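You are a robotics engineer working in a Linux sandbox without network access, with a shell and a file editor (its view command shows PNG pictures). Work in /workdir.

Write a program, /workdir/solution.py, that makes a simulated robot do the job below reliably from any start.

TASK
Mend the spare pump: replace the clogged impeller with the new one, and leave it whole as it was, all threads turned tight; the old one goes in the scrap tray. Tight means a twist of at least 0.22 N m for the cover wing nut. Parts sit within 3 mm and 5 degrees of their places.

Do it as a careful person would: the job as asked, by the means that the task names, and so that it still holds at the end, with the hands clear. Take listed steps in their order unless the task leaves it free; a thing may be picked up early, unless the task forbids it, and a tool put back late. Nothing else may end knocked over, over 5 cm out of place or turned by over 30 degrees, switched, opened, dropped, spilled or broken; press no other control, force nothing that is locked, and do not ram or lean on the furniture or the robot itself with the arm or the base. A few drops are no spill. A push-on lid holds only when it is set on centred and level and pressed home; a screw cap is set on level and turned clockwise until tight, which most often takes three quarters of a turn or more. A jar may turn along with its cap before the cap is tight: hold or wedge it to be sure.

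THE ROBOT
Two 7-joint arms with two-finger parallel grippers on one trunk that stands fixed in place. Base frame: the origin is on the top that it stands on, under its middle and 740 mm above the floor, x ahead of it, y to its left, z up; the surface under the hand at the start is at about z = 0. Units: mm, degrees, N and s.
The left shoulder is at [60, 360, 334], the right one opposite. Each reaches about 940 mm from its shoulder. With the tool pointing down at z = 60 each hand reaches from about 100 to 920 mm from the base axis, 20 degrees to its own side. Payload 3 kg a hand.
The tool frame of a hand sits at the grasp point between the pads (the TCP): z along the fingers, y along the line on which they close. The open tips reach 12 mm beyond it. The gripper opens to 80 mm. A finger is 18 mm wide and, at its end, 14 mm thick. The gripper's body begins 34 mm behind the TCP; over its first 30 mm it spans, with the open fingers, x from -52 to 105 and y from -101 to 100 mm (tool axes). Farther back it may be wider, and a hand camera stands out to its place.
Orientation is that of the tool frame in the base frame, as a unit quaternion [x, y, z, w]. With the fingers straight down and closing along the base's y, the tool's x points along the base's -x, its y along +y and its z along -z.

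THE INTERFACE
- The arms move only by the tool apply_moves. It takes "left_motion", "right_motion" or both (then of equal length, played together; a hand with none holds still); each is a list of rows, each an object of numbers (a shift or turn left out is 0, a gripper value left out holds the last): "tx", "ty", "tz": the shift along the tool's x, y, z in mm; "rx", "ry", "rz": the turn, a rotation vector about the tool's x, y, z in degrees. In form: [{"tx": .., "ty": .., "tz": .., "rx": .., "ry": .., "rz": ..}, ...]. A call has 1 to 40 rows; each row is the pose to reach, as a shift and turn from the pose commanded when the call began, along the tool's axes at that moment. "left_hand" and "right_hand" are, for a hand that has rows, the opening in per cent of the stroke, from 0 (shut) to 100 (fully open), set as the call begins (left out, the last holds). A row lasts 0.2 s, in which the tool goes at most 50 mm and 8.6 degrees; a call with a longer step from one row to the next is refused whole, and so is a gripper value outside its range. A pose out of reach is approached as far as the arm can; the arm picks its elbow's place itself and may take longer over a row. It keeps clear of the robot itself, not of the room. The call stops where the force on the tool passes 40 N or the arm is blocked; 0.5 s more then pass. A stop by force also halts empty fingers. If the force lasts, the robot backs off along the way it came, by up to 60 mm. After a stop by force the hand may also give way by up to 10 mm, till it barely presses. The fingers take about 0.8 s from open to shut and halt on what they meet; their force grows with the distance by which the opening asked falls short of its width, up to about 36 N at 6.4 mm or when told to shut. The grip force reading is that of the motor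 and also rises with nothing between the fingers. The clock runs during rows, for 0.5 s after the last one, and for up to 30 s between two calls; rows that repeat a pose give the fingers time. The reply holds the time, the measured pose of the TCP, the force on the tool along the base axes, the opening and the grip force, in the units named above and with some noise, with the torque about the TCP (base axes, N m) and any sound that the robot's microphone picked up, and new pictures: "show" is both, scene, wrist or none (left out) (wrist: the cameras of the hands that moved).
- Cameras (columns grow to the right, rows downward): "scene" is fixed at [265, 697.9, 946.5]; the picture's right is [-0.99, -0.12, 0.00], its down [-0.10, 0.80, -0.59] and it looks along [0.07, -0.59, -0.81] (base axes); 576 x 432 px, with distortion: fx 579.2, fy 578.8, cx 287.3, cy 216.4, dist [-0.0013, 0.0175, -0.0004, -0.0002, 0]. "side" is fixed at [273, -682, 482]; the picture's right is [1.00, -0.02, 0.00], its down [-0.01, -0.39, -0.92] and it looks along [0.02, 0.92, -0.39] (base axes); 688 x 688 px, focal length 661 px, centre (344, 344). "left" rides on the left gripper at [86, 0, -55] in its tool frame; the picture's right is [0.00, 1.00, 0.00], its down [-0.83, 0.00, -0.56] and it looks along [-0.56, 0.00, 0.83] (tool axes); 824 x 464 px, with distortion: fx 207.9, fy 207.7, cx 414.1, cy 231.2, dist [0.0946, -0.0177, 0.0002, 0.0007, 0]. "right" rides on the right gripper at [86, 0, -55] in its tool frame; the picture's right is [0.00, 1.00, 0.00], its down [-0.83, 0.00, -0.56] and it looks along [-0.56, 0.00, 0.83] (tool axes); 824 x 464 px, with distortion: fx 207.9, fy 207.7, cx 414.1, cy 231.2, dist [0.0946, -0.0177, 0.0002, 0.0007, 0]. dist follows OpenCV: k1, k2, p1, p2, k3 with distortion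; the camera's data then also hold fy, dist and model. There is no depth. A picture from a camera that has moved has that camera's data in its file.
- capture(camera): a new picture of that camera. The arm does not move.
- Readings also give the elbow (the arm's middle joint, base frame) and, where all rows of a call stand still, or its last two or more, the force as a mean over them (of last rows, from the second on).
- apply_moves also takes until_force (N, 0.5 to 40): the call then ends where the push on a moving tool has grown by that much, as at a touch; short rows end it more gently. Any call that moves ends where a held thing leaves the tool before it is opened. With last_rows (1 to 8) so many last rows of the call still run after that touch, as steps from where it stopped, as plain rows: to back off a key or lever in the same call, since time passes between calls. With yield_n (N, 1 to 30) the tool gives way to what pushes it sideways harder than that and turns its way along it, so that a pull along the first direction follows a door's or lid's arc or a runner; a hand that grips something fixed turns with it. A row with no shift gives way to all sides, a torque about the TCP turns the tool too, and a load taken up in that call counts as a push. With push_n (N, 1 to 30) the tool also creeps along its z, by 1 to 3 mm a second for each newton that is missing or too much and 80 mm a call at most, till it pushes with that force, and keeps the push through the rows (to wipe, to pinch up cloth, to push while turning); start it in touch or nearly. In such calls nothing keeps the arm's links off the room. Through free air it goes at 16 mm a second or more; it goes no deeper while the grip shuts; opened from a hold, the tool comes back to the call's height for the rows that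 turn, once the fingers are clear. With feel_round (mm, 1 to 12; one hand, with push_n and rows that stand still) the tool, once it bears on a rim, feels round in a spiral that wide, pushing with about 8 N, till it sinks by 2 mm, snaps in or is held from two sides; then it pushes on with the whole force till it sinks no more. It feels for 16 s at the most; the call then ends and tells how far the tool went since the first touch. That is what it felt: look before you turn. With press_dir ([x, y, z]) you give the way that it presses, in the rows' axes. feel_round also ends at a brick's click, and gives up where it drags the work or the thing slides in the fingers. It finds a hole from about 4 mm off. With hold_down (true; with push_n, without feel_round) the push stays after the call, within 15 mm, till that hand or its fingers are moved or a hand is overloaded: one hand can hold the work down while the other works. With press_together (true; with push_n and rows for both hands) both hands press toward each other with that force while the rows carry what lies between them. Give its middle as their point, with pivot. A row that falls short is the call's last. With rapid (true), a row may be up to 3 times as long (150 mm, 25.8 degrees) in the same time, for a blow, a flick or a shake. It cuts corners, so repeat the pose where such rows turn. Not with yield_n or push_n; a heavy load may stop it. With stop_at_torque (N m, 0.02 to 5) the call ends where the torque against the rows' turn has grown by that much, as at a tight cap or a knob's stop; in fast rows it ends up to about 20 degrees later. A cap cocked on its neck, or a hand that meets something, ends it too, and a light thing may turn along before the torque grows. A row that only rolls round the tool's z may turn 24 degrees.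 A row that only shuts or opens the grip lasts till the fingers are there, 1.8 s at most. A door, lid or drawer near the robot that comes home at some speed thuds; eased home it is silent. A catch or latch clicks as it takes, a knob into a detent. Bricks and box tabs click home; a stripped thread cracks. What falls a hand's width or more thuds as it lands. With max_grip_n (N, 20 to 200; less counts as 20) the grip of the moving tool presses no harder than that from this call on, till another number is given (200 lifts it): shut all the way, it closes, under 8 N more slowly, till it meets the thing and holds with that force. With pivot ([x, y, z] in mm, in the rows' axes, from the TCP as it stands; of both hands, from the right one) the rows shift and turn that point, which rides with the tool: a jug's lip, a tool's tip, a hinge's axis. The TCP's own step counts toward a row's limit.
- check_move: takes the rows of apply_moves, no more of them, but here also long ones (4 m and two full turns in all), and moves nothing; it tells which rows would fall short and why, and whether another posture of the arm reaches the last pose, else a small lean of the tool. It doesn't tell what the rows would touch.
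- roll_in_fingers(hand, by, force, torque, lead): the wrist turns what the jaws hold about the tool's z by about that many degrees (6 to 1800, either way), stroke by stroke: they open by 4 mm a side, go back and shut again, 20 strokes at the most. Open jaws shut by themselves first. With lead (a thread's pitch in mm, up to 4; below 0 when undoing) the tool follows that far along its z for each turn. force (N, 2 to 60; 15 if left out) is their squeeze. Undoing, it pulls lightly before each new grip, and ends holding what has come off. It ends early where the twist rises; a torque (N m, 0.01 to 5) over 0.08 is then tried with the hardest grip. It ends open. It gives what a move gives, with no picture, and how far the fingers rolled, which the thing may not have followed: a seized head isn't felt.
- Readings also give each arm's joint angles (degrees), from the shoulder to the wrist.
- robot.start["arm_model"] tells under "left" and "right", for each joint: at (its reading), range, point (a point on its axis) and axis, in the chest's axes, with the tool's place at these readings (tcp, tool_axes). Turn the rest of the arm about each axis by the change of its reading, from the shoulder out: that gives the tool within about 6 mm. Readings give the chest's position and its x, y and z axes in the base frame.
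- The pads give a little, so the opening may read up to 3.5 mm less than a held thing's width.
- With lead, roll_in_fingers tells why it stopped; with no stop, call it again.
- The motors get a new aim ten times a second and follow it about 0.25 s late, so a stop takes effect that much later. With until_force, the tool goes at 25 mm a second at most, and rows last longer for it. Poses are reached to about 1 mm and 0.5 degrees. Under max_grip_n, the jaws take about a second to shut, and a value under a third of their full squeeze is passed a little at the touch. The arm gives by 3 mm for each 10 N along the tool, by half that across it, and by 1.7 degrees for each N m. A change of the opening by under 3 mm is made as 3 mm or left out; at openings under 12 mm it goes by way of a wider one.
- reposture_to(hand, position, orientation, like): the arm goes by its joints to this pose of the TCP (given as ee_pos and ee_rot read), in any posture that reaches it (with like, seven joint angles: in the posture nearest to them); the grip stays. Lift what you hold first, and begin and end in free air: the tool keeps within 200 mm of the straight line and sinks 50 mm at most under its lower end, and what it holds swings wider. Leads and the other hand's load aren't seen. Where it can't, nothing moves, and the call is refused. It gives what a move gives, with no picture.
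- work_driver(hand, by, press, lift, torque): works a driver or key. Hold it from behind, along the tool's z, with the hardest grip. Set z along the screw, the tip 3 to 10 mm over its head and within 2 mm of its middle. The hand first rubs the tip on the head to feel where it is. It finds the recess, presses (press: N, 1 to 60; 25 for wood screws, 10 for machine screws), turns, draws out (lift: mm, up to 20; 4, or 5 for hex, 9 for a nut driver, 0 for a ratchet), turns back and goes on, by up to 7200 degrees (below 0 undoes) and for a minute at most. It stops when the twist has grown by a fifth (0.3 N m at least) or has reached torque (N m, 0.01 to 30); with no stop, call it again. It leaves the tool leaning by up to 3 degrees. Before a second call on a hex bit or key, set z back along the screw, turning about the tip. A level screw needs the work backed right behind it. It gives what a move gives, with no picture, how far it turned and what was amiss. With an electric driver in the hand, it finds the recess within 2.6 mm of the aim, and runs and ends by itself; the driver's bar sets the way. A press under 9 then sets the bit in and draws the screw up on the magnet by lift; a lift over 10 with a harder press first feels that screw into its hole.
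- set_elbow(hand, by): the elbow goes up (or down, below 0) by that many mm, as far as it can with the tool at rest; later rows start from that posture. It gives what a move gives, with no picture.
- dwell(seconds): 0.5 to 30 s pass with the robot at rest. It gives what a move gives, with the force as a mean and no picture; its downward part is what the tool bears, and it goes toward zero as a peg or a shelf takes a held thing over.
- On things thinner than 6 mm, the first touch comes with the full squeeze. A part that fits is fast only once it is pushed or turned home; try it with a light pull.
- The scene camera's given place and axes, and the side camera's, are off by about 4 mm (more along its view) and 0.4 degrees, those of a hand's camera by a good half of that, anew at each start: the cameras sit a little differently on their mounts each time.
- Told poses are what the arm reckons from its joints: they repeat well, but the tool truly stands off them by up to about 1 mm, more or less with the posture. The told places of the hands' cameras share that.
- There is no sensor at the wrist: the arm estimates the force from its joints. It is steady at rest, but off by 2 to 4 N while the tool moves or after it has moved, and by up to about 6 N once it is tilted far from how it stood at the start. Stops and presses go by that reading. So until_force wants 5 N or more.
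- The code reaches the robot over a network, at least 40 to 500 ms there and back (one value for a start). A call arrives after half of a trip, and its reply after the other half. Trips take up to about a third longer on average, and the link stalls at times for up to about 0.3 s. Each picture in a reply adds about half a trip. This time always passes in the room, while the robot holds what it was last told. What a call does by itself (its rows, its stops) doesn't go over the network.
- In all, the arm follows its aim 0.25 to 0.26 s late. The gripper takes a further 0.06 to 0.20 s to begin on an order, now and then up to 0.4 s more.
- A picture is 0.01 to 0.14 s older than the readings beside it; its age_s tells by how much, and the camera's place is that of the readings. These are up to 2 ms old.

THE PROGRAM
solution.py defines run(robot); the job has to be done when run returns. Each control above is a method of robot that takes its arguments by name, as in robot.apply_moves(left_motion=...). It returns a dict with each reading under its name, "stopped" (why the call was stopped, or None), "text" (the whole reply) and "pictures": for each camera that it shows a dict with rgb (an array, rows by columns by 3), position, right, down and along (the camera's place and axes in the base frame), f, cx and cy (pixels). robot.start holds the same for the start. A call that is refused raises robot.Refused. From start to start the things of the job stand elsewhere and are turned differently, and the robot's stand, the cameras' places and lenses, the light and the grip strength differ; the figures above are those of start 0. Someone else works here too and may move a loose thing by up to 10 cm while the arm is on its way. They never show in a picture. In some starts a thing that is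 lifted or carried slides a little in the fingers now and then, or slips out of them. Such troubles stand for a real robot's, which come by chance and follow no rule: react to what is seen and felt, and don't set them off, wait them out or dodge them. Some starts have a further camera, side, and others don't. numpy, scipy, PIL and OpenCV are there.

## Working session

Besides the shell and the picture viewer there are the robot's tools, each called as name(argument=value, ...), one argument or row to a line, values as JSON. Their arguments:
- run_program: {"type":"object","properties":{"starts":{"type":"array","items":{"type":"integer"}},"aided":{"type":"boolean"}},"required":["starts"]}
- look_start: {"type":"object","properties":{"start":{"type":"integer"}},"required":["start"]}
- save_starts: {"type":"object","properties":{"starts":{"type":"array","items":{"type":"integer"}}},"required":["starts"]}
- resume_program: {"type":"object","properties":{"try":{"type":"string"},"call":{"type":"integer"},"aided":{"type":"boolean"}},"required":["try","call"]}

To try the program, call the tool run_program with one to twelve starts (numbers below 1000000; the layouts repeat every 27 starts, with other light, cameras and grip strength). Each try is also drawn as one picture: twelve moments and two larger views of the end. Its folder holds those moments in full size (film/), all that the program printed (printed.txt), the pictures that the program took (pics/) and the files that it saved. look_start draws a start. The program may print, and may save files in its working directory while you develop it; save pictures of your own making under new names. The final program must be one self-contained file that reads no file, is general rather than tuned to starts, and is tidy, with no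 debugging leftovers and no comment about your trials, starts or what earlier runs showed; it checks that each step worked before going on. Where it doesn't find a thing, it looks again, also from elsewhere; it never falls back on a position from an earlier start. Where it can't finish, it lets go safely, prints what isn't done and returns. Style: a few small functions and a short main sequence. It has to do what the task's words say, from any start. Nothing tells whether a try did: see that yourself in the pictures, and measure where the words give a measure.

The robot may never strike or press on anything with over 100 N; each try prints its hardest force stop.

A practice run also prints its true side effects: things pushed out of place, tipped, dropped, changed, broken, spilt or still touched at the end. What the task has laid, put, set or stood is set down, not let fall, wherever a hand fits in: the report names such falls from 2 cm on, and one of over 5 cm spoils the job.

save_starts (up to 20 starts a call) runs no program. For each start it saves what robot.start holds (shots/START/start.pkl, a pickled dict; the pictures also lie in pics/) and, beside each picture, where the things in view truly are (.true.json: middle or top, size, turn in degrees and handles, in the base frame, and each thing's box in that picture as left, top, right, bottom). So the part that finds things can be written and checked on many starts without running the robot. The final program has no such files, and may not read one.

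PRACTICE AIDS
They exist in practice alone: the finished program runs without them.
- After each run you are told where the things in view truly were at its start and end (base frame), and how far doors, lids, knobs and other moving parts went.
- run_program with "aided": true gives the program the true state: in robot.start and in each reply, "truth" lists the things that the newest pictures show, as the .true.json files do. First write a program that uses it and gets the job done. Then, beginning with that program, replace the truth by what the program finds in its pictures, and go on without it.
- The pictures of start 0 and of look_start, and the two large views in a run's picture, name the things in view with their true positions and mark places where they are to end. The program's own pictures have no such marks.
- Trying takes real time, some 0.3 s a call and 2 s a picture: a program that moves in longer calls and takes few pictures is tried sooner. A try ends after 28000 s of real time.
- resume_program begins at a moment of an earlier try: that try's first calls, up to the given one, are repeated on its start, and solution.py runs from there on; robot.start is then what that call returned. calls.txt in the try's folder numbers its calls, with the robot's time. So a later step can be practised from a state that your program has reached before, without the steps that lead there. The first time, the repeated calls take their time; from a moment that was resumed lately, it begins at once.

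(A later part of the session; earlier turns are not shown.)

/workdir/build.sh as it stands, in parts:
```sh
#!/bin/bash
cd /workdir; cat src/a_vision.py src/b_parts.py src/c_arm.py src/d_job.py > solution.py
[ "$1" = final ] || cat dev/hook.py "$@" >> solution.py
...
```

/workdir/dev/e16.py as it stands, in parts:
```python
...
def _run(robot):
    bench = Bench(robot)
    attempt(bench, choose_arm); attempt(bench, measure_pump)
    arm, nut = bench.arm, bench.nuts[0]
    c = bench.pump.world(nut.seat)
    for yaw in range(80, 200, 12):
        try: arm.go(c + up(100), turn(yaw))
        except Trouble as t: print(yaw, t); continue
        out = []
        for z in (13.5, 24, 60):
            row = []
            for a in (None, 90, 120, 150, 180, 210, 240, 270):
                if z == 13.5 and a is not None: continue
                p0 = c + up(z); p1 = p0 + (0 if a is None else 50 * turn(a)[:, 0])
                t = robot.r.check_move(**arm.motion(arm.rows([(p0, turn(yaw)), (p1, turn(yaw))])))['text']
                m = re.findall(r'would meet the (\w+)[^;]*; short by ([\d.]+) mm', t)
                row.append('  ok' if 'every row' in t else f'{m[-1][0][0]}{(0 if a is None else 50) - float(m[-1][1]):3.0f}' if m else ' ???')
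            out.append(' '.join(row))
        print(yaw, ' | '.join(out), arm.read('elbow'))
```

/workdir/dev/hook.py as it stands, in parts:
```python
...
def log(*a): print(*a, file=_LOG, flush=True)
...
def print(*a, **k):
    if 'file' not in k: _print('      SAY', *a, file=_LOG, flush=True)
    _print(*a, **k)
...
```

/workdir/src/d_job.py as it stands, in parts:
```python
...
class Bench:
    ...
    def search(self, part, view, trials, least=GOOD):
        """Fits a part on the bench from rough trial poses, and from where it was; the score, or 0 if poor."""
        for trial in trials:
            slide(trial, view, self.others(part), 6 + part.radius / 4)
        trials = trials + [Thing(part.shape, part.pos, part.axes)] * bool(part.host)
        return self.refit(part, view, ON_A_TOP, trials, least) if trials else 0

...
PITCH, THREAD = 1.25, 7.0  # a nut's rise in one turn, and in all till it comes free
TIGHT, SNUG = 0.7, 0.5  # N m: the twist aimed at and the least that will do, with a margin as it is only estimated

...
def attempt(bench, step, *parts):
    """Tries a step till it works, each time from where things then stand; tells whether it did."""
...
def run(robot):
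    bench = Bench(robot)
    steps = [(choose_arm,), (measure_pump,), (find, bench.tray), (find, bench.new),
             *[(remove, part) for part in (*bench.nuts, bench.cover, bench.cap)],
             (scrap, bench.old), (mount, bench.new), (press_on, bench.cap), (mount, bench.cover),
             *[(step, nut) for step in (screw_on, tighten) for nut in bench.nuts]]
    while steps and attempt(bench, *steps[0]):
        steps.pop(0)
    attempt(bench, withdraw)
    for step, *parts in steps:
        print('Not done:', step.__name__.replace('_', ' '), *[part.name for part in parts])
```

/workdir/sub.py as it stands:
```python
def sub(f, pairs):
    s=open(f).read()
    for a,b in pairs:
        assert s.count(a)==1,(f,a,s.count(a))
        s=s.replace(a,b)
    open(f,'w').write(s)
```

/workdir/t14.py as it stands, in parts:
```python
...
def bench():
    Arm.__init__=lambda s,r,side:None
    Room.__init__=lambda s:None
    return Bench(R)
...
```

```bash
cd /workdir && n=$(grep -n "tighten" runs/045_start88/log.txt | head -1 | cut -d: -f1); tail -n +$((n-25)) runs/045_start88/log.txt | grep -v "   check" | sed -E "s/ t=0\.[0-9]//; s/, /,/g; s/ +/ /g" | cut -c1-150 | head -95; tail -n +$((n-25)) runs/045_start88/log.txt | grep "   check" | head -60 | cut -c1-80 | sed -E 's/the arm would meet//' | paste -sd' ' | sed -E 's/ +/ /g; s/short by//g; s/check//g' | cut -c1-2500
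```

```text
#464 937.5 close_on>travel>go p=[195.3,266.9,179.9] y=134.8 F=[1.2,-1.5,1.1] Mz=0.37 gap=28.1 q3=14 
#465 939.4 close_on>travel>go p=[194.8,267.9,180.1] y=171.1 F=[1.4,-1.7,0.3] Mz=0.16 gap=28.1 q3=20 
#466 942.1 close_on>travel>go p=[195.6,267.6,134.6] y=170.2 F=[1.8,-1.1,-0.1] Mz=0.22 gap=28.1 q3=18 
#467 943.1 close_on>look>look p=[195.6,267.7,135.0] y=170.2 F=[1.8,-1.0,-0.1] Mz=0.24 gap=28.1 q3=18 
 FIT wing nut q=0.89 n=0 at [195.1 267.3 94.1] yaw=170.9 tilt=0.0 err=[ 0.1 -0.7 0.1] eyaw=-0 tilt=0
#468 944.6 grip_nut>close_on>go p=[194.9,266.9,133.1] y=170.7 F=[0.6,-0.3,0.2] Mz=0.31 gap=28.1 q3=18 
#469 946.7 grip_nut>close_on>push p=[195.4,267.1,107.1] y=170.7 F=[1.7,-2.3,0.2] Mz=0.36 gap=28.1 q3=17 
#470 947.8 close_on>look>look p=[195.5,267.0,107.1] y=170.7 F=[1.6,-2.1,0.3] Mz=0.37 gap=28.1 q3=17 
 FIT wing nut q=0.93 n=0 at [195.2 267.4 94. ] yaw=170.8 tilt=0.0 err=[ 0.2 -0.6 -0. ] eyaw=-0 tilt=0
#471 949.2 grip_nut>close_on>go p=[195.5,267.0,107.1] y=170.7 F=[1.6,-2.2,0.3] Mz=0.36 gap=28.1 q3=17 
#472 950.5 grip_nut>close_on>go p=[194.4,267.5,108.1] y=170.7 F=[1.2,-2.1,0.5] Mz=0.31 gap=28.1 q3=17 
#473 951.9 grip_nut>close_on>go p=[195.4,267.0,107.1] y=170.7 F=[1.5,-1.8,0.2] Mz=0.25 gap=28.1 q3=17 
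#474 953.2 grip_nut>close_on>grip p=[195.5,267.3,107.1] y=170.2 F=[2.1,1.4,1.1] Mz=0.39 gap=16.0 q3=17 
#475 954.9 tighten>roll p=[195.5,267.3,107.1] y=170.2 F=[2.0,1.4,1.1] Mz=0.42 gap=16.0 q3=17 
#476 956.4 tighten>roll p=[195.3,267.3,107.1] y=165.5 F=[1.5,-2.0,-0.2] Mz=0.1 gap=16.0 q3=16 
#477 957.9 tighten>roll p=[195.9,267.1,107.1] y=160.5 F=[2.3,-3.3,1.8] Mz=0.12 gap=16.0 q3=15 
#478 959.4 tighten>roll p=[195.2,267.3,107.1] y=155.2 F=[4.0,-2.5,0.6] Mz=0.14 gap=15.2 q3=14 
#479 960.9 tighten>roll p=[194.6,267.3,107.2] y=150.5 F=[0.5,-2.6,1.0] Mz=0.27 gap=15.2 q3=14 
#480 962.5 tighten>roll p=[195.0,267.1,107.2] y=145.4 F=[1.7,-3.2,1.7] Mz=0.43 gap=15.2 q3=13 
#481 964.8 tighten>roll p=[194.9,267.2,107.2] y=140.7 F=[1.6,-1.2,1.1] Mz=0.46 gap=15.2 q3=12 
#482 966.3 tighten>roll p=[195.0,267.1,107.2] y=136.1 F=[1.9,-2.7,1.2] Mz=0.36 gap=15.2 q3=11 
#483 967.7 tighten>roll p=[194.8,267.3,107.3] y=130.9 F=[2.7,0.7,0.4] Mz=0.33 gap=15.6 q3=10 
#484 969.2 tighten>roll p=[194.9,267.2,107.3] y=126.3 F=[1.7,-1.3,0.1] Mz=0.42 gap=15.6 q3=10 
#485 970.7 tighten>roll p=[194.9,267.2,107.3] y=121.1 F=[2.2,-0.7,-0.5] Mz=0.66 gap=16.0 q3=9 
#486 972.2 tighten>roll p=[194.9,267.2,107.3] y=116.0 F=[2.9,-0.5,0.2] Mz=0.3 gap=16.0 q3=8 
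#487 973.6 tighten>roll p=[194.9,267.1,107.3] y=111.4 F=[2.0,-0.3,0.0] Mz=0.58 gap=16.0 q3=7 
#488 974.7 tighten>roll p=[195.0,266.9,107.3] y=114.3 F=[2.9,-1.3,0.8] Mz=0.28 gap=15.6 q3=6 
#489 976.8 tighten>let_go>grip p=[195.0,266.9,107.0] y=114.4 F=[0.6,-1.7,1.0] Mz=0.12 gap=27.7 q3=6 
#490 977.9 tighten>let_go>go p=[194.9,267.0,142.8] y=114.4 F=[1.6,-0.8,0.1] Mz=0.25 gap=27.7 q3=7 
#494 979.6 look_from>travel>go p=[195.1,266.9,180.1] y=114.9 F=[2.0,-1.2,0.9] Mz=0.16 gap=27.7 q3=8 
#495 981.1 look_from>travel>go p=[195.5,268.8,179.5] y=135.1 F=[4.0,-0.7,0.1] Mz=0.23 gap=27.7 q3=12 
#496 983.2 look_from>travel>go p=[195.5,268.4,149.8] y=135.0 F=[0.7,-1.7,1.7] Mz=0.33 gap=27.7 q3=11 
#497 984.4 look_from>look>look p=[195.5,268.3,149.8] y=135.0 F=[0.7,-1.8,1.7] Mz=0.33 gap=27.7 q3=11 
 FIT pump q=0.90 n=0 at [195.5 199.8 0. ] yaw=-0.0 tilt=0.0 err=[ 0.5 -0.2 0. ] eyaw=-0 tilt=0
 FIT wing nut q=0.78 n=40 at [195.2 267.3 93.8] yaw=145.5 tilt=0.0 err=[ 0.2 -0.7 -0.2] eyaw=0 tilt=0
#501 987.2 look_from>travel>go p=[196.0,267.7,149.7] y=135.0 F=[0.8,-1.1,0.7] Mz=0.07 gap=27.7 q3=11 
#502 988.3 look_from>look>look p=[196.1,267.7,149.7] y=135.0 F=[0.8,-1.2,0.8] Mz=0.06 gap=27.7 q3=11 
 FIT pump q=0.90 n=0 at [195.7 199.8 0. ] yaw=-0.1 tilt=0.0 err=[ 0.7 -0.2 0. ] eyaw=-0 tilt=0
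 FIT wing nut q=0.75 n=40 at [195.4 267.4 93.9] yaw=145.4 tilt=0.0 err=[ 0.4 -0.6 -0.1] eyaw=0 tilt=0
#503 990.8 screw_on>crank>go p=[177.2,250.5,145.1] y=135.0 F=[1.4,-1.2,-0.2] Mz=0.25 gap=0.0 q3=12 
#504 992.0 screw_on>crank>go p=[178.3,250.0,146.3] y=134.9 F=[1.4,-1.0,-0.1] Mz=0.29 gap=0.0 q3=12 
#505 994.2 screw_on>crank>push p=[178.2,250.6,117.7] y=135.0 F=[1.6,-2.1,0.1] Mz=0.32 gap=0.0 q3=9 
#506 996.5 tighten>screw_on>crank p=[166.8,269.8,118.5] y=134.8 F=[1.1,-6.0,1.9] Mz=0.23 gap=0.0 q3=10 ['stopped in row 3 (right hand): TOUCH']
#507 997.6 screw_on>crank>go p=[176.9,252.6,118.5] y=135.0 F=[0.7,-0.7,0.7] Mz=0.11 gap=0.0 q3=10 
#508 998.8 screw_on>crank>go p=[177.2,252.6,146.0] y=135.0 F=[1.4,-1.5,0.4] Mz=0.23 gap=0.0 q3=11 
#511 1000.3 look_from>travel>go p=[177.1,252.3,180.8] y=135.0 F=[0.2,-0.8,0.2] Mz=0.29 gap=0.0 q3=12 
#512 1002.1 look_from>travel>go p=[196.2,268.1,179.3] y=108.0 F=[1.6,-2.1,0.9] Mz=0.28 gap=28.1 q3=7 
#513 1004.2 look_from>travel>go p=[195.9,267.3,150.2] y=108.1 F=[1.6,-1.7,0.6] Mz=0.31 gap=28.1 q3=7 
#514 1005.4 look_from>look>look p=[195.9,267.3,150.2] y=108.1 F=[1.6,-1.7,0.6] Mz=0.29 gap=28.1 q3=7 
 FIT pump q=0.89 n=0 at [195.7 199.9 0. ] yaw=-0.1 tilt=0.0 err=[ 0.7 -0.1 0. ] eyaw=-0 tilt=0
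 FIT wing nut q=0.81 n=40 at [195.3 267.6 93.5] yaw=145.4 tilt=0.0 err=[ 0.3 -0.4 -0.5] eyaw=0 tilt=0
 SAY Trouble: a wing nut isn't tight yet
#515 1007.7 regroup>go p=[195.9,267.4,179.9] y=108.1 F=[2.1,-1.0,-0.2] Mz=0.2 gap=28.1 q3=8 
#520 1010.3 look_from>travel>go p=[195.6,268.3,179.0] y=135.0 F=[1.9,-1.1,0.9] Mz=0.35 gap=28.1 q3=11 
#521 1012.4 look_from>travel>go p=[196.1,267.9,150.4] y=134.7 F=[1.7,-1.3,0.9] Mz=0.24 gap=28.1 q3=10 
#522 1013.5 look_from>look>look p=[196.2,267.8,150.3] y=134.7 F=[1.6,-1.3,1.0] Mz=0.26 gap=28.1 q3=10 
 FIT pump q=0.91 n=0 at [195.7 199.6 0. ] yaw=-0.1 tilt=0.0 err=[ 0.7 -0.4 0. ] eyaw=-0 tilt=0
 FIT wing nut q=0.79 n=40 at [195.3 267.1 94.1] yaw=145.4 tilt=0.0 err=[ 0.3 -0.9 0.1] eyaw=0 tilt=0
#552 1022.2 close_on>travel>go p=[195.1,267.1,135.2] y=145.7 F=[1.1,-0.9,1.1] Mz=0.09 gap=28.1 q3=12 
#553 1023.3 close_on>look>look p=[195.1,267.1,135.5] y=145.6 F=[1.2,-0.8,1.2] Mz=0.08 gap=28.1 q3=12 
 FIT wing nut q=0.90 n=0 at [195.5 267.4 94. ] yaw=145.3 tilt=0.0 err=[ 0.5 -0.6 0. ] eyaw=0 tilt=0
#554 1024.7 grip_nut>close_on>go p=[195.2,267.2,132.5] y=145.6 F=[1.9,-2.1,0.9] Mz=0.15 gap=28.1 q3=12 
#555 1026.6 grip_nut>close_on>push p=[195.7,267.0,107.8] y=145.6 F=[1.5,-1.6,1.5] Mz=0.34 gap=28.1 q3=12 
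#556 1027.7 close_on>look>look p=[195.7,266.9,107.5] y=145.6 F=[1.5,-1.6,1.5] Mz=0.35 gap=28.1 q3=12 
 FIT wing nut q=0.93 n=0 at [195.5 267.3 94. ] yaw=145.5 tilt=0.0 err=[ 0.5 -0.7 -0. ] eyaw=0 tilt=0
#557 1029.1 grip_nut>close_on>go p=[195.7,266.9,107.5] y=145.1 F=[1.5,-1.2,1.6] Mz=0.3 gap=28.1 q3=12 
#558 1030.6 grip_nut>close_on>grip p=[195.6,266.8,107.5] y=145.1 F=[1.0,-0.7,1.5] Mz=0.23 gap=16.0 q3=12 
#559 1032.3 tighten>roll p=[195.6,266.9,107.5] y=145.1 F=[0.6,-2.8,2.9] Mz=0.34 gap=16.0 q3=12 
#560 1033.8 tighten>roll p=[195.7,266.6,107.5] y=140.3 F=[1.6,-7.6,3.1] Mz=0.45 gap=16.0 q3=11 
#561 1035.3 tighten>roll p=[195.3,266.9,107.5] y=135.3 F=[0.0,-3.6,0.0] Mz=0.07 gap=16.0 q3=10 
#562 1036.8 tighten>roll p=[195.0,267.0,107.3] y=130.2 F=[0.3,-4.7,1.5] Mz=0.18 gap=15.6 q3=9 
#563 1038.3 tighten>roll p=[194.8,267.4,107.3] y=125.3 F=[0.8,-4.4,1.7] Mz=0.21 gap=15.2 q3=9 
#564 1039.8 tighten>roll p=[195.0,267.1,107.3] y=120.5 F=[-1.1,-6.4,2.5] Mz=0.36 gap=15.2 q3=8 
#565 1041.3 tighten>roll p=[194.7,267.4,107.2] y=115.7 F=[-1.4,-4.8,2.5] Mz=0.45 gap=15.2 q3=6 
#566 1042.8 tighten>roll p=[194.8,267.2,107.2] y=111.1 F=[-1.3,0.1,0.0] Mz=0.48 gap=16.0 q3=5 
#567 1044.3 tighten>roll p=[194.8,267.2,107.2] y=106.3 F=[-1.1,1.0,0.2] Mz=0.69 gap=16.0 q3=4 
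#568 1045.4 tighten>roll p=[194.8,267.2,107.2] y=109.0 F=[-1.5,0.7,1.5] Mz=0.17 gap=15.6 q3=5 
#569 1047.1 tighten>let_go>grip p=[195.0,267.2,107.3] y=109.1 F=[1.7,-1.6,1.7] Mz=0.25 gap=27.7 q3=5 
#570 1048.2 tighten>let_go>go p=[196.0,266.9,142.8] y=109.7 F=[2.6,-1.5,0.1] Mz=0.34 gap=27.7 q3=6 
#574 1049.9 look_from>travel>go p=[195.6,267.0,179.0] y=109.2 F=[1.5,-1.3,0.7] Mz=0.12 gap=27.7 q3=6 
#575 1051.6 look_from>travel>go p=[195.7,267.9,180.2] y=135.2 F=[1.6,-0.3,1.2] Mz=0.11 gap=27.7 q3=11 
#576 1053.8 look_from>travel>go p=[195.6,268.2,149.8] y=135.0 F=[1.1,-1.7,1.0] Mz=0.23 gap=27.7 q3=11 
#577 1054.9 look_from>look>look p=[195.5,268.1,149.9] y=135.0 F=[1.2,-1.6,1.0] Mz=0.23 gap=27.7 q3=11 
 FIT pump q=0.88 n=0 at [195.5 199.9 0. ] yaw=-0.0 tilt=0.0 err=[ 0.5 -0.1 0. ] eyaw=-0 tilt=0
 FIT wing nut q=0.80 n=40 at [195.3 267.4 93.7] yaw=140.8 tilt=0.0 err=[ 0.3 -0.6 -0.3] eyaw=-0 tilt=0
#581 1057.7 look_from>travel>go p=[195.5,268.1,149.9] y=135.0 F=[1.1,-1.7,0.9] Mz=0.24 gap=27.7 q3=11 
#582 1059.0 look_from>look>look p=[195.5,268.1,149.9] y=135.0 F=[1.1,-1.6,0.9] Mz=0.25 gap=27.7 q3=11 
 FIT pump q=0.90 n=0 at [195.5 199.8 0. ] yaw=-0.0 tilt=0.0 err=[ 0.5 -0.2 0. ] eyaw=-0 tilt=0
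 FIT wing nut q=0.82 n=40 at [195.3 267.4 93.8] yaw=140.7 tilt=0.0 err=[ 0.3 -0.6 -0.2] eyaw=-0 tilt=0
#583 1061.3 screw_on>crank>go p=[177.9,251.6,146.0] y=134.5 F=[1.3,-0.8,1.5] Mz=0.17 gap=0.0 q3=11 
#584 1063.4 screw_on>crank>push p=[177.5,251.8,118.2] y=134.5 F=[0.1,-0.6,2.4] Mz=0.27 gap=0.0 q3=9 
#585 1065.7 tighten>screw_on>crank p=[167.5,271.5,118.2] y=135.0 F=[1.0,-4.4,1.9] Mz=0.12 gap=0.0 q3=9 ['stopped in row 3 (right hand): TOUCH']
#586 1066.8 screw_on>crank>go p=[178.2,253.7,117.8] y=135.0 F=[0.8,-1.4,1.2] Mz=0.37 gap=0.0 q3=10 
#587 1067.9 screw_on>crank>go p=[177.7,252.8,145.7] y=135.0 F=[2.2,-1.1,0.6] Mz=0.24 gap=0.0 q3=10 
#591 1069.6 look_from>travel>go p=[195.8,268.0,149.3] y=135.1 F=[2.3,-0.3,0.4] Mz=0.27 gap=28.1 q3=10 
  3: the robot's body;  12.0 mm and 0.0 degr  2: the other arm;  5.0 mm and 18.0 degrees  4: the robot's body;  0.0 mm and 18.0 degr  4: the robot's body;  0.0 mm and 7.0 degre  4: the robot's body;  0.0 mm and 8.0 degre  4: the robot's body;  0.0 mm and 7.0 degre  5: the robot's body;  0.0 mm and 8.0 degre  2: the other arm;  6.0 mm and 27.0 degrees  4: the robot's body;  0.0 mm and 8.0 degre  3: the robot's body;  12.0 mm and 0.0 degr  2: the other arm;  5.0 mm and 18.0 degrees  4: the robot's body;  0.0 mm and 8.0 degre  3: the other arm;  14.0 mm and 0.0 degrees  11: the robot's body;  22.0 mm and 0.0 deg  3: the other arm;  14.0 mm and 0.0 degrees  11: the robot's body;  21.0 mm and 0.0 deg  3: the other arm;  14.0 mm and 0.0 degrees  3: the other arm;  14.0 mm and 0.0 degrees  11: the robot's body;  21.0 mm and 0.0 deg  4: the robot's body;  0.0 mm and 43.0 degr  4: the robot's body;  0.0 mm and 43.0 degr  4: the robot's body;  0.0 mm and 43.0 degr  5: the robot's body;  0.0 mm and 43.0 degr  4: the robot's body;  0.0 mm and 42.0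 degr  5: the robot's body;  0.0 mm and 43.0 degr  4: the robot's body;  0.0 mm and 42.0 degr  4: the robot's body;  0.0 mm and 32.0 degr  4: the robot's body;  0.0 mm and 33.0 degr  4: the robot's body;  0.0 mm and 32.0 degr  4: the robot's body;  0.0 mm and 33.0 degr  4: the robot's body;  0.0 mm and 32.0 degr  5: the robot's body;  0.0 mm and 33.0 degr  4: the robot's body;  0.0 mm and 32.0 degr  4: the robot's body;  0.0 mm and 22.0 degr  4: the robot's body;  0.0 mm and 23.0 degr  4: the robot's body;  0.0 mm and 22.0 degr  4: the robot's body;  0.0 mm and 22.0 degr  4: the robot's body;  0.0 mm and 23.0 degr  4: the robot's body;  0.0 mm and 22.0 degr  3: the robot's body;  0.0 mm and 22.0 degr  4: the robot's body;  0.0 mm and 12.0 degr  4: the robot's body;  0.0 mm and 12.0 degr  3: the robot's body;  0.0 mm and 12.0 degr  4: the robot's body;  0.0 mm and 12.0 degr  3: the robot's body;  0.0 mm and 12.0 degr  4: the robot's body;  0.0 mm and 12.0 degr  3: the robot's body;  0.0 mm and 12.0 degr  3: the other arm;  15.0 mm and 0.0 degrees  11: the robot's body;  23.0 mm and 0.0 deg  3: the other arm;  14.0 mm and 0.0 degrees  12: the other arm;  12.0 mm and 0.0 degree  3: the other arm;  14.0 mm and 0.0 degrees  11: the robot's body;  21.0 mm and 0.0 deg  3: the other arm;  14.0 mm and 0.0 degrees  11: the robot's body;  21.0 mm and 0.0 deg  4: the robot's body;  0.0 mm and 49.0 degr  4: the robot's body;  0.0 mm and 4
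```

```bash
cd /workdir && cat > tw.py <<'E'
import re,sys,glob,numpy as np
def fold(a): return (a+180)%360-180
for f in sorted(sum((glob.glob(f'runs/{p}*/log.txt') for p in sys.argv[1:]),[])):
    seq=[];nut=None
    for l in open(f):
        m=re.search(r'FIT wing nut .* yaw=(-?[\d.]+)',l)
        if m and not seq: nut=float(m[1])
        if 'tighten>roll' in l:
            seq.append((float(re.search(r' y=(-?[\d.]+)',l)[1]),float(re.search(r'Mz=(-?[\d.]+)',l)[1])))
        elif seq and l.startswith('#'):
            y0,m0=seq[0]; s=seq[1:-1]
            print(f[5:-8],f'nut{nut:.0f} h{y0:.0f} m0={m0:.2f} lag',' '.join(f'{10*fold(y-y0+5*(k+1)):.0f}' for k,(y,m) in enumerate(s)),'| M',' '.join(f'{10*m:.0f}' for y,m in s))
            seq=[]
E
python3 tw.py 043 044 045 | cut -c1-150
```

```text
043_start214 nut-12 h-12 m0=0.16 lag 3 0 0 1 5 3 5 5 7 7 9 13 13 | M 3 3 2 4 4 4 8 6 7 7 6 9 10
043_start214 nut-10 h-10 m0=0.22 lag 4 1 2 -1 5 3 3 5 6 7 9 11 10 13 15 | M 2 3 2 2 4 6 6 4 5 3 9 10 7 10 10
043_start218 nut168 h168 m0=0.07 lag -1 1 -2 -2 5 4 4 6 6 6 7 9 10 13 13 | M 0 -0 0 0 3 2 0 0 4 3 4 6 7 7 9
043_start218 nut172 h172 m0=-0.16 lag -1 0 -4 -2 1 0 1 2 5 5 8 8 11 12 | M 0 -0 1 2 2 2 3 3 4 6 5 5 6 7
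043_start221 nut167 h167 m0=-0.06 lag -3 -2 -3 -2 0 2 3 3 7 6 7 7 10 11 11 14 | M -0 -1 -2 -0 1 1 2 2 3 5 6 5 5 6 7 10
043_start221 nut170 h170 m0=0.02 lag 3 3 0 1 4 7 6 6 9 8 10 10 12 15 | M -0 -0 0 -0 2 1 3 2 1 4 3 4 6 7
043_start223 nut-176 h-177 m0=0.00 lag 1 -2 -2 -2 1 3 4 5 5 5 7 9 | M 0 1 -2 -2 1 2 3 3 4 3 2 4
043_start223 nut158 h166 m0=0.14 lag 5 0 4 1 1 3 6 6 11 13 13 | M 2 2 -0 -0 0 2 2 3 5 9 9
043_start223 nut170 h170 m0=0.12 lag 3 0 -1 -1 3 3 6 6 6 8 6 8 13 11 15 | M -0 0 -1 -1 2 1 2 4 2 5 4 4 6 8 8
043_start34 nut-176 h-176 m0=0.04 lag 3 -1 1 -1 6 4 4 6 6 8 9 10 | M -1 0 0 0 3 2 2 7 6 4 5 7
043_start34 nut159 h167 m0=0.24 lag 1 -1 -3 -2 -2 -1 3 1 9 9 12 13 | M 1 2 2 0 -1 1 4 3 9 7 8 10
043_start34 nut174 h174 m0=0.21 lag 4 1 -1 1 6 6 6 7 8 8 8 9 14 14 15 18 | M -0 0 0 0 2 3 3 4 3 3 4 6 6 6 7 8
043_start7 nut-177 h-177 m0=0.19 lag 3 2 -2 0 4 4 5 5 8 8 8 10 | M 2 1 0 1 3 5 6 5 6 7 5 6
043_start7 nut156 h172 m0=0.22 lag 6 5 1 1 0 -1 -1 3 5 8 11 13 | M 3 4 3 1 0 0 0 0 3 6 8 10
043_start7 nut148 h172 m0=-0.05 lag 3 4 4 0 1 0 -1 0 0 3 4 8 | M 2 1 0 2 2 -1 -1 0 1 4 5 5
043_start7 nut148 h172 m0=0.02 lag 4 4 3 2 -1 -2 -3 -3 0 3 4 5 | M 1 4 1 3 1 0 1 1 -1 2 1 8
043_start7 nut147 h171 m0=0.05 lag 7 6 7 5 3 2 1 0 4 5 7 10 | M 2 4 3 1 1 1 1 0 1 3 3 5
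043_start7 nut146 h169 m0=0.09 lag 11 10 8 8 6 6 3 2 6 8 8 16 | M 3 4 3 2 1 -0 1 0 1 3 4 6
043_start7 nut145 h169 m0=0.03 lag 4 3 0 1 1 -1 0 -1 -1 2 2 9 | M 3 2 4 3 1 0 1 -0 1 4 2 7
043_start7 nut145 h168 m0=0.07 lag 10 8 6 7 6 3 5 1 6 7 9 13 | M 3 2 1 2 2 1 1 -0 0 4 2 7
044_start221 nut168 h167 m0=-0.12 lag 5 2 -2 -1 5 5 4 6 9 9 10 12 12 | M -0 -0 -2 -0 -0 2 3 1 5 4 4 6 8
044_start221 nut171 h171 m0=-0.14 lag 2 2 0 1 4 7 7 9 10 12 13 11 16 | M -1 0 -1 -0 1 2 3 1 3 5 4 6 7
044_start223 nut-175 h161 m0=0.06 lag 4 4 7 6 9 9 11 14 13 14 16 | M 0 3 2 3 4 6 6 5 5 7 10
044_start223 nut172 h171 m0=0.12 lag 4 2 -2 -3 2 2 5 6 3 6 8 8 11 12 13 16 | M 1 0 -0 -1 1 1 4 2 3 4 3 6 6 8 7 8
044_start34 nut4 h-176 m0=0.11 lag -1 -4 -3 -5 -1 1 2 4 5 3 8 7 9 9 | M 1 -0 0 -1 2 1 1 4 5 3 6 6 7 7
044_start34 nut169 h168 m0=0.14 lag 4 0 0 3 7 5 8 8 8 9 9 12 15 16 | M 1 1 -0 1 2 3 3 3 5 5 4 6 6 8
044_start61 nut-175 h-176 m0=-0.08 lag 6 4 4 5 8 8 7 6 9 9 13 13 15 17 | M -1 0 -1 -1 -0 2 1 3 3 4 4 3 3 7
044_start61 nut170 h169 m0=-0.07 lag 3 2 -1 2 4 5 3 5 6 8 9 10 12 13 14 | M -0 -1 -2 -1 1 1 1 1 3 4 3 4 4 5 7
044_start7 nut-176 h-176 m0=0.21 lag -1 0 -3 -2 1 4 4 2 4 6 9 9 11 11 | M 1 1 1 1 3 2 4 4 3 4 6 5 8 7
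044_start7 nut172 h171 m0=-0.03 lag 2 0 -3 0 1 4 5 3 3 6 6 9 8 8 11 12 | M 0 0 -1 0 1 3 4 2 4 4 6 5 6 7 8 9
045_start3 nut167 h167 m0=0.01 lag 2 1 1 1 5 4 5 6 5 11 9 11 11 14 15 | M 1 0 -0 -1 2 2 3 3 3 3 4 4 4 6 10
045_start3 nut171 h171 m0=-0.02 lag -1 -2 -4 -1 2 3 3 3 4 5 4 6 8 11 13 | M 1 -0 2 1 3 3 3 4 5 2 2 6 7 7 7
045_start88 nut171 h170 m0=0.42 lag 3 3 0 3 2 5 9 7 11 9 8 12 | M 1 1 1 3 4 5 4 3 4 7 3 6
045_start88 nut146 h145 m0=0.34 lag 2 2 1 2 4 6 10 12 | M 4 1 2 2 4 4 5 7
045_start88 nut140 h139 m0=0.39 lag 3 3 2 1 6 6 | M 3 2 3 4 7 3
045_start88 nut140 h140 m0=0.15 lag -2 -1 -3 -4 2 2 | M 2 2 1 4 4 3
045_start88 nut141 h141 m0=0.34 lag -3 -2 -3 -1 0 3 | M 4 2 3 2 5 2
045_start88 nut140 h139 m0=0.22 lag 2 0 -1 0 5 5 | M 4 3 -0 3 2 6
045_start88 nut140 h141 m0=0.42 lag 0 0 -4 -5 1 2 | M 1 1 1 1 4 2
045_start88 nut139 h138 m0=0.11 lag 3 1 0 2 3 5 | M 3 1 1 2 6 5
```

```bash
cd /workdir && python3 - <<'E'
from sub import sub
sub('src/d_job.py', [("TIGHT, SNUG = 0.7, 0.5 ", "TIGHT, SNUG = 0.7, 0.4 "),
("""             *[(step, nut) for step in (screw_on, tighten) for nut in bench.nuts]]
    while steps and attempt(bench, *steps[0]):
        steps.pop(0)
    attempt(bench, withdraw)
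    for step, *parts in steps:
""", """             *[(screw_on, nut) for nut in bench.nuts]]
    while steps and attempt(bench, *steps[0]):
        steps.pop(0)
    steps += [(tighten, nut) for nut in bench.nuts if steps or not attempt(bench, tighten, nut)]
    attempt(bench, withdraw)
    for step, *parts in steps:
""")])
E
./build.sh; awk 'length>120' src/*.py
```

```text
1339 solution.py
```

run_program(
  starts=[88,115,169,196,161,162,163,164],
  aided=true,
)

```text
start 88: the program ran to its end; ended at 1028 s after 995 calls; force stops 0; side effects: none; picture: runs/046_start88/film.png
truly, at the start (base frame, mm): new impeller middle [119.0, -11.0, 15.0], turned -34.0 degrees; pump cover middle [195.0, 200.0, 106.0], turned -90.0 degrees; shaft cap middle [195.0, 200.0, 105.0], turned -90.0 degrees; cover wing nut middle [195.0, 268.0, 105.0], turned -90.0 degrees; cover wing nut middle [195.0, 132.0, 105.0], turned -90.0 degrees; scrap top [272.0, 10.0, 4.0], turned -96.0 degrees; pump leaflet middle [557.0, 267.0, 133.0], turned -79.0 degrees
truly, at the end (base frame, mm): new impeller middle [195.0, 200.0, 81.0], turned 150.0 degrees; pump cover middle [195.0, 200.0, 106.0], turned -90.0 degrees; shaft cap middle [195.0, 200.0, 105.0], turned -80.0 degrees; cover wing nut middle [195.0, 268.0, 105.0], turned -29.0 degrees; cover wing nut middle [195.0, 132.0, 105.0], turned -49.0 degrees; clogged impeller middle [272.0, 10.0, 19.0], turned -90.0 degrees; scrap top [272.0, 10.0, 4.0], turned -96.0 degrees; spare pump body middle [208.0, 200.0, 53.0], turned -90.0 degrees; scrap tray middle [272.0, 10.0, 14.0], turned -96.0 degrees; penlight middle [140.0, -160.0, 11.0], turned 1.0 degrees; grease tub middle [-20.0, -120.0, 35.0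], turned -86.0 degrees; pump leaflet middle [557.0, 267.0, 133.0], turned -79.0 degrees

start 115: the program ran to its end; ended at 1241 s after 1035 calls; force stops 0; side effects: none; picture: runs/046_start115/film.png
truly, at the start (base frame, mm): new impeller middle [119.0, -11.0, 15.0], turned -34.0 degrees; pump cover middle [195.0, 200.0, 106.0], turned -90.0 degrees; shaft cap middle [195.0, 200.0, 105.0], turned -90.0 degrees; cover wing nut middle [195.0, 268.0, 105.0], turned -90.0 degrees; cover wing nut middle [195.0, 132.0, 105.0], turned -90.0 degrees; clogged impeller middle [195.0, 200.0, 81.0], turned -90.0 degrees; scrap top [272.0, 10.0, 4.0], turned -96.0 degrees; pump leaflet middle [557.0, 267.0, 133.0], turned -79.0 degrees; scrap tray middle [272.0, 10.0, 14.0], turned -96.0 degrees
truly, at the end (base frame, mm): new impeller middle [195.0, 200.0, 81.0], turned 150.0 degrees; pump cover middle [195.0, 200.0, 106.0], turned -90.0 degrees; shaft cap middle [195.0, 200.0, 105.0], turned -87.0 degrees; cover wing nut middle [195.0, 268.0, 105.0], turned 155.0 degrees; cover wing nut middle [195.0, 132.0, 105.0], turned -38.0 degrees; clogged impeller middle [274.0, 11.0, 19.0], turned -91.0 degrees; scrap top [272.0, 10.0, 4.0], turned -96.0 degrees; spare pump body middle [208.0, 200.0, 53.0], turned -90.0 degrees; scrap tray middle [272.0, 10.0, 14.0], turned -96.0 degrees; penlight middle [140.0, -160.0, 11.0], turned 1.0 degrees; grease tub middle [-20.0, -120.0, 35.0], turned -86.0 degrees; pump leaflet middle [557.0, 267.0, 133.0], turned -79.0 degrees

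start 169: the program ran to its end; ended at 1187 s after 1025 calls; force stops 0; side effects: none; picture: runs/046_start169/film.png
truly, at the start (base frame, mm): new impeller middle [119.0, -11.0, 15.0], turned -34.0 degrees; pump cover middle [195.0, 200.0, 106.0], turned -90.0 degrees; shaft cap middle [195.0, 200.0, 105.0], turned -90.0 degrees; cover wing nut middle [195.0, 268.0, 105.0], turned -90.0 degrees; cover wing nut middle [195.0, 132.0, 105.0], turned -90.0 degrees; scrap top [272.0, 10.0, 4.0], turned -96.0 degrees; pump leaflet middle [557.0, 267.0, 133.0], turned -79.0 degrees; scrap tray middle [272.0, 10.0, 14.0], turned -96.0 degrees
truly, at the end (base frame, mm): new impeller middle [195.0, 201.0, 81.0], turned -151.0 degrees; pump cover middle [195.0, 201.0, 106.0], turned -90.0 degrees; shaft cap middle [195.0, 200.0, 105.0], turned -86.0 degrees; cover wing nut middle [195.0, 268.0, 105.0], turned 149.0 degrees; cover wing nut middle [195.0, 132.0, 105.0], turned -57.0 degrees; clogged impeller middle [273.0, 10.0, 19.0], turned -90.0 degrees; scrap top [272.0, 10.0, 4.0], turned -96.0 degrees; spare pump body middle [208.0, 200.0, 53.0], turned -90.0 degrees; scrap tray middle [272.0, 10.0, 14.0], turned -96.0 degrees; penlight middle [140.0, -160.0, 11.0], turned 1.0 degrees; grease tub middle [-20.0, -120.0, 35.0], turned -86.0 degrees; pump leaflet middle [557.0, 267.0, 133.0], turned -79.0 degrees
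Trouble: a part slipped out of the fingers

start 196: the program ran to its end; ended at 864 s after 953 calls; force stops 0; side effects: none; picture: runs/046_start196/film.png
truly, at the start (base frame, mm): new impeller middle [119.0, -11.0, 15.0], turned -34.0 degrees; pump cover middle [195.0, 200.0, 106.0], turned -90.0 degrees; shaft cap middle [195.0, 200.0, 105.0], turned -90.0 degrees; cover wing nut middle [195.0, 268.0, 105.0], turned -90.0 degrees; cover wing nut middle [195.0, 132.0, 105.0], turned -90.0 degrees; scrap top [272.0, 10.0, 4.0], turned -96.0 degrees; pump leaflet middle [557.0, 267.0, 133.0], turned -79.0 degrees; scrap tray middle [272.0, 10.0, 14.0], turned -96.0 degrees
truly, at the end (base frame, mm): new impeller middle [195.0, 200.0, 81.0], turned -90.0 degrees; pump cover middle [195.0, 200.0, 106.0], turned -91.0 degrees; shaft cap middle [195.0, 200.0, 105.0], turned -65.0 degrees; cover wing nut middle [195.0, 268.0, 105.0], turned -25.0 degrees; cover wing nut middle [195.0, 132.0, 105.0], turned -40.0 degrees; clogged impeller middle [272.0, 11.0, 19.0], turned -90.0 degrees; scrap top [272.0, 10.0, 4.0], turned -96.0 degrees; spare pump body middle [208.0, 200.0, 53.0], turned -90.0 degrees; scrap tray middle [272.0, 10.0, 14.0], turned -96.0 degrees; penlight middle [140.0, -160.0, 11.0], turned 1.0 degrees; grease tub middle [-20.0, -120.0, 35.0], turned -86.0 degrees; pump leaflet middle [557.0, 267.0, 133.0], turned -79.0 degrees

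start 161: the program ran to its end; ended at 995 s after 875 calls; force stops 0; side effects: none; picture: runs/046_start161/film.png
truly, at the start (base frame, mm): new impeller middle [154.0, 6.0, 15.0], turned 111.0 degrees; pump cover middle [295.0, 150.0, 106.0], turned -90.0 degrees; cover wing nut middle [295.0, 218.0, 105.0], turned -90.0 degrees; cover wing nut middle [295.0, 82.0, 105.0], turned -90.0 degrees; scrap top [328.0, -53.0, 4.0], turned -109.0 degrees; scrap tray middle [328.0, -53.0, 14.0], turned -109.0 degrees; pump leaflet middle [619.0, 269.0, 133.0], turned -93.0 degrees; spare pump body middle [308.0, 150.0, 53.0], turned -90.0 degrees
truly, at the end (base frame, mm): new impeller middle [295.0, 149.0, 81.0], turned 29.0 degrees; pump cover middle [294.0, 151.0, 106.0], turned -90.0 degrees; shaft cap middle [295.0, 150.0, 105.0], turned -80.0 degrees; cover wing nut middle [295.0, 218.0, 105.0], turned 124.0 degrees; cover wing nut middle [295.0, 82.0, 105.0], turned -34.0 degrees; clogged impeller middle [329.0, -53.0, 19.0], turned -90.0 degrees; scrap top [328.0, -53.0, 4.0], turned -109.0 degrees; spare pump body middle [308.0, 150.0, 53.0], turned -90.0 degrees; scrap tray middle [328.0, -53.0, 14.0], turned -109.0 degrees; penlight middle [240.0, -210.0, 11.0], turned 1.0 degrees; grease tub middle [80.0, -170.0, 35.0], turned -86.0 degrees; pump leaflet middle [619.0, 269.0, 133.0], turned -93.0 degrees

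start 162: the program ran to its end; ended at 956 s after 890 calls; force stops 0; side effects: none; picture: runs/046_start162/film.png
truly, at the start (base frame, mm): new impeller middle [138.0, -53.0, 15.0], turned -27.0 degrees; pump cover middle [245.0, 150.0, 106.0], turned -90.0 degrees; shaft cap middle [245.0, 150.0, 105.0], turned -90.0 degrees; cover wing nut middle [245.0, 218.0, 105.0], turned -90.0 degrees; cover wing nut middle [245.0, 82.0, 105.0], turned -90.0 degrees; scrap top [307.0, -58.0, 4.0], turned -76.0 degrees; pump leaflet middle [567.0, 267.0, 133.0], turned -73.0 degrees; scrap tray middle [307.0, -58.0, 14.0], turned -76.0 degrees; spare pump body middle [258.0, 150.0, 53.0], turned -90.0 degrees
truly, at the end (base frame, mm): new impeller middle [245.0, 150.0, 81.0], turned -150.0 degrees; pump cover middle [245.0, 150.0, 106.0], turned -90.0 degrees; shaft cap middle [245.0, 150.0, 105.0], turned -89.0 degrees; cover wing nut middle [245.0, 218.0, 105.0], turned 133.0 degrees; cover wing nut middle [245.0, 82.0, 105.0], turned -54.0 degrees; clogged impeller middle [308.0, -58.0, 19.0], turned -105.0 degrees; scrap top [307.0, -58.0, 4.0], turned -76.0 degrees; spare pump body middle [258.0, 150.0, 53.0], turned -90.0 degrees; scrap tray middle [307.0, -58.0, 14.0], turned -76.0 degrees; penlight middle [190.0, -210.0, 11.0], turned 1.0 degrees; grease tub middle [30.0, -170.0, 35.0], turned -86.0 degrees; pump leaflet middle [567.0, 267.0, 133.0], turned -73.0 degrees

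start 163: the program ran to its end; ended at 927 s after 937 calls; force stops 0; side effects: none; picture: runs/046_start163/film.png
truly, at the start (base frame, mm): new impeller middle [124.0, 36.0, 15.0], turned 54.0 degrees; pump cover middle [295.0, 200.0, 106.0], turned -90.0 degrees; cover wing nut middle [295.0, 268.0, 105.0], turned -90.0 degrees; cover wing nut middle [295.0, 132.0, 105.0], turned -90.0 degrees; scrap top [438.0, -15.0, 4.0], turned -92.0 degrees; pump leaflet middle [622.0, 198.0, 133.0], turned -91.0 degrees; scrap tray middle [438.0, -15.0, 14.0], turned -92.0 degrees; spare pump body middle [308.0, 200.0, 53.0], turned -90.0 degrees
truly, at the end (base frame, mm): new impeller middle [295.0, 200.0, 81.0], turned 30.0 degrees; pump cover middle [295.0, 199.0, 106.0], turned -90.0 degrees; shaft cap middle [295.0, 200.0, 105.0], turned -68.0 degrees; cover wing nut middle [295.0, 268.0, 105.0], turned 132.0 degrees; cover wing nut middle [295.0, 132.0, 105.0], turned -41.0 degrees; clogged impeller middle [441.0, -14.0, 19.0], turned -135.0 degrees; scrap top [438.0, -15.0, 4.0], turned -92.0 degrees; spare pump body middle [308.0, 200.0, 53.0], turned -90.0 degrees; scrap tray middle [438.0, -15.0, 14.0], turned -92.0 degrees; pump leaflet middle [622.0, 198.0, 133.0], turned -91.0 degrees; penlight middle [240.0, -160.0, 11.0], turned 1.0 degrees; grease tub middle [80.0, -120.0, 35.0], turned -86.0 degrees
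Trouble: the wing nut is not where it was

start 164: the program ran to its end; ended at 1130 s after 986 calls; force stops 0; side effects: none; picture: runs/046_start164/film.png
truly, at the start (base frame, mm): new impeller middle [139.0, -84.0, 15.0], turned -174.0 degrees; pump cover middle [195.0, 150.0, 106.0], turned -90.0 degrees; shaft cap middle [195.0, 150.0, 105.0], turned -90.0 degrees; cover wing nut middle [195.0, 218.0, 105.0], turned -90.0 degrees; cover wing nut middle [195.0, 82.0, 105.0], turned -90.0 degrees; scrap top [260.0, -103.0, 4.0], turned -92.0 degrees; pump leaflet middle [522.0, 96.0, 133.0], turned -98.0 degrees; scrap tray middle [260.0, -103.0, 14.0], turned -92.0 degrees
truly, at the end (base frame, mm): new impeller middle [195.0, 150.0, 81.0], turned -150.0 degrees; pump cover middle [195.0, 150.0, 106.0], turned -91.0 degrees; shaft cap middle [195.0, 150.0, 105.0], turned -87.0 degrees; cover wing nut middle [195.0, 218.0, 105.0], turned 130.0 degrees; cover wing nut middle [195.0, 82.0, 105.0], turned -42.0 degrees; clogged impeller middle [261.0, -102.0, 19.0], turned -120.0 degrees; scrap top [260.0, -103.0, 4.0], turned -92.0 degrees; spare pump body middle [208.0, 150.0, 53.0], turned -90.0 degrees; scrap tray middle [260.0, -103.0, 14.0], turned -92.0 degrees; pump leaflet middle [522.0, 96.0, 133.0], turned -98.0 degrees; penlight middle [140.0, -210.0, 11.0], turned 1.0 degrees; grease tub middle [-20.0, -170.0, 35.0], turned -86.0 degrees
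Trouble: the new impeller is not where it was
```

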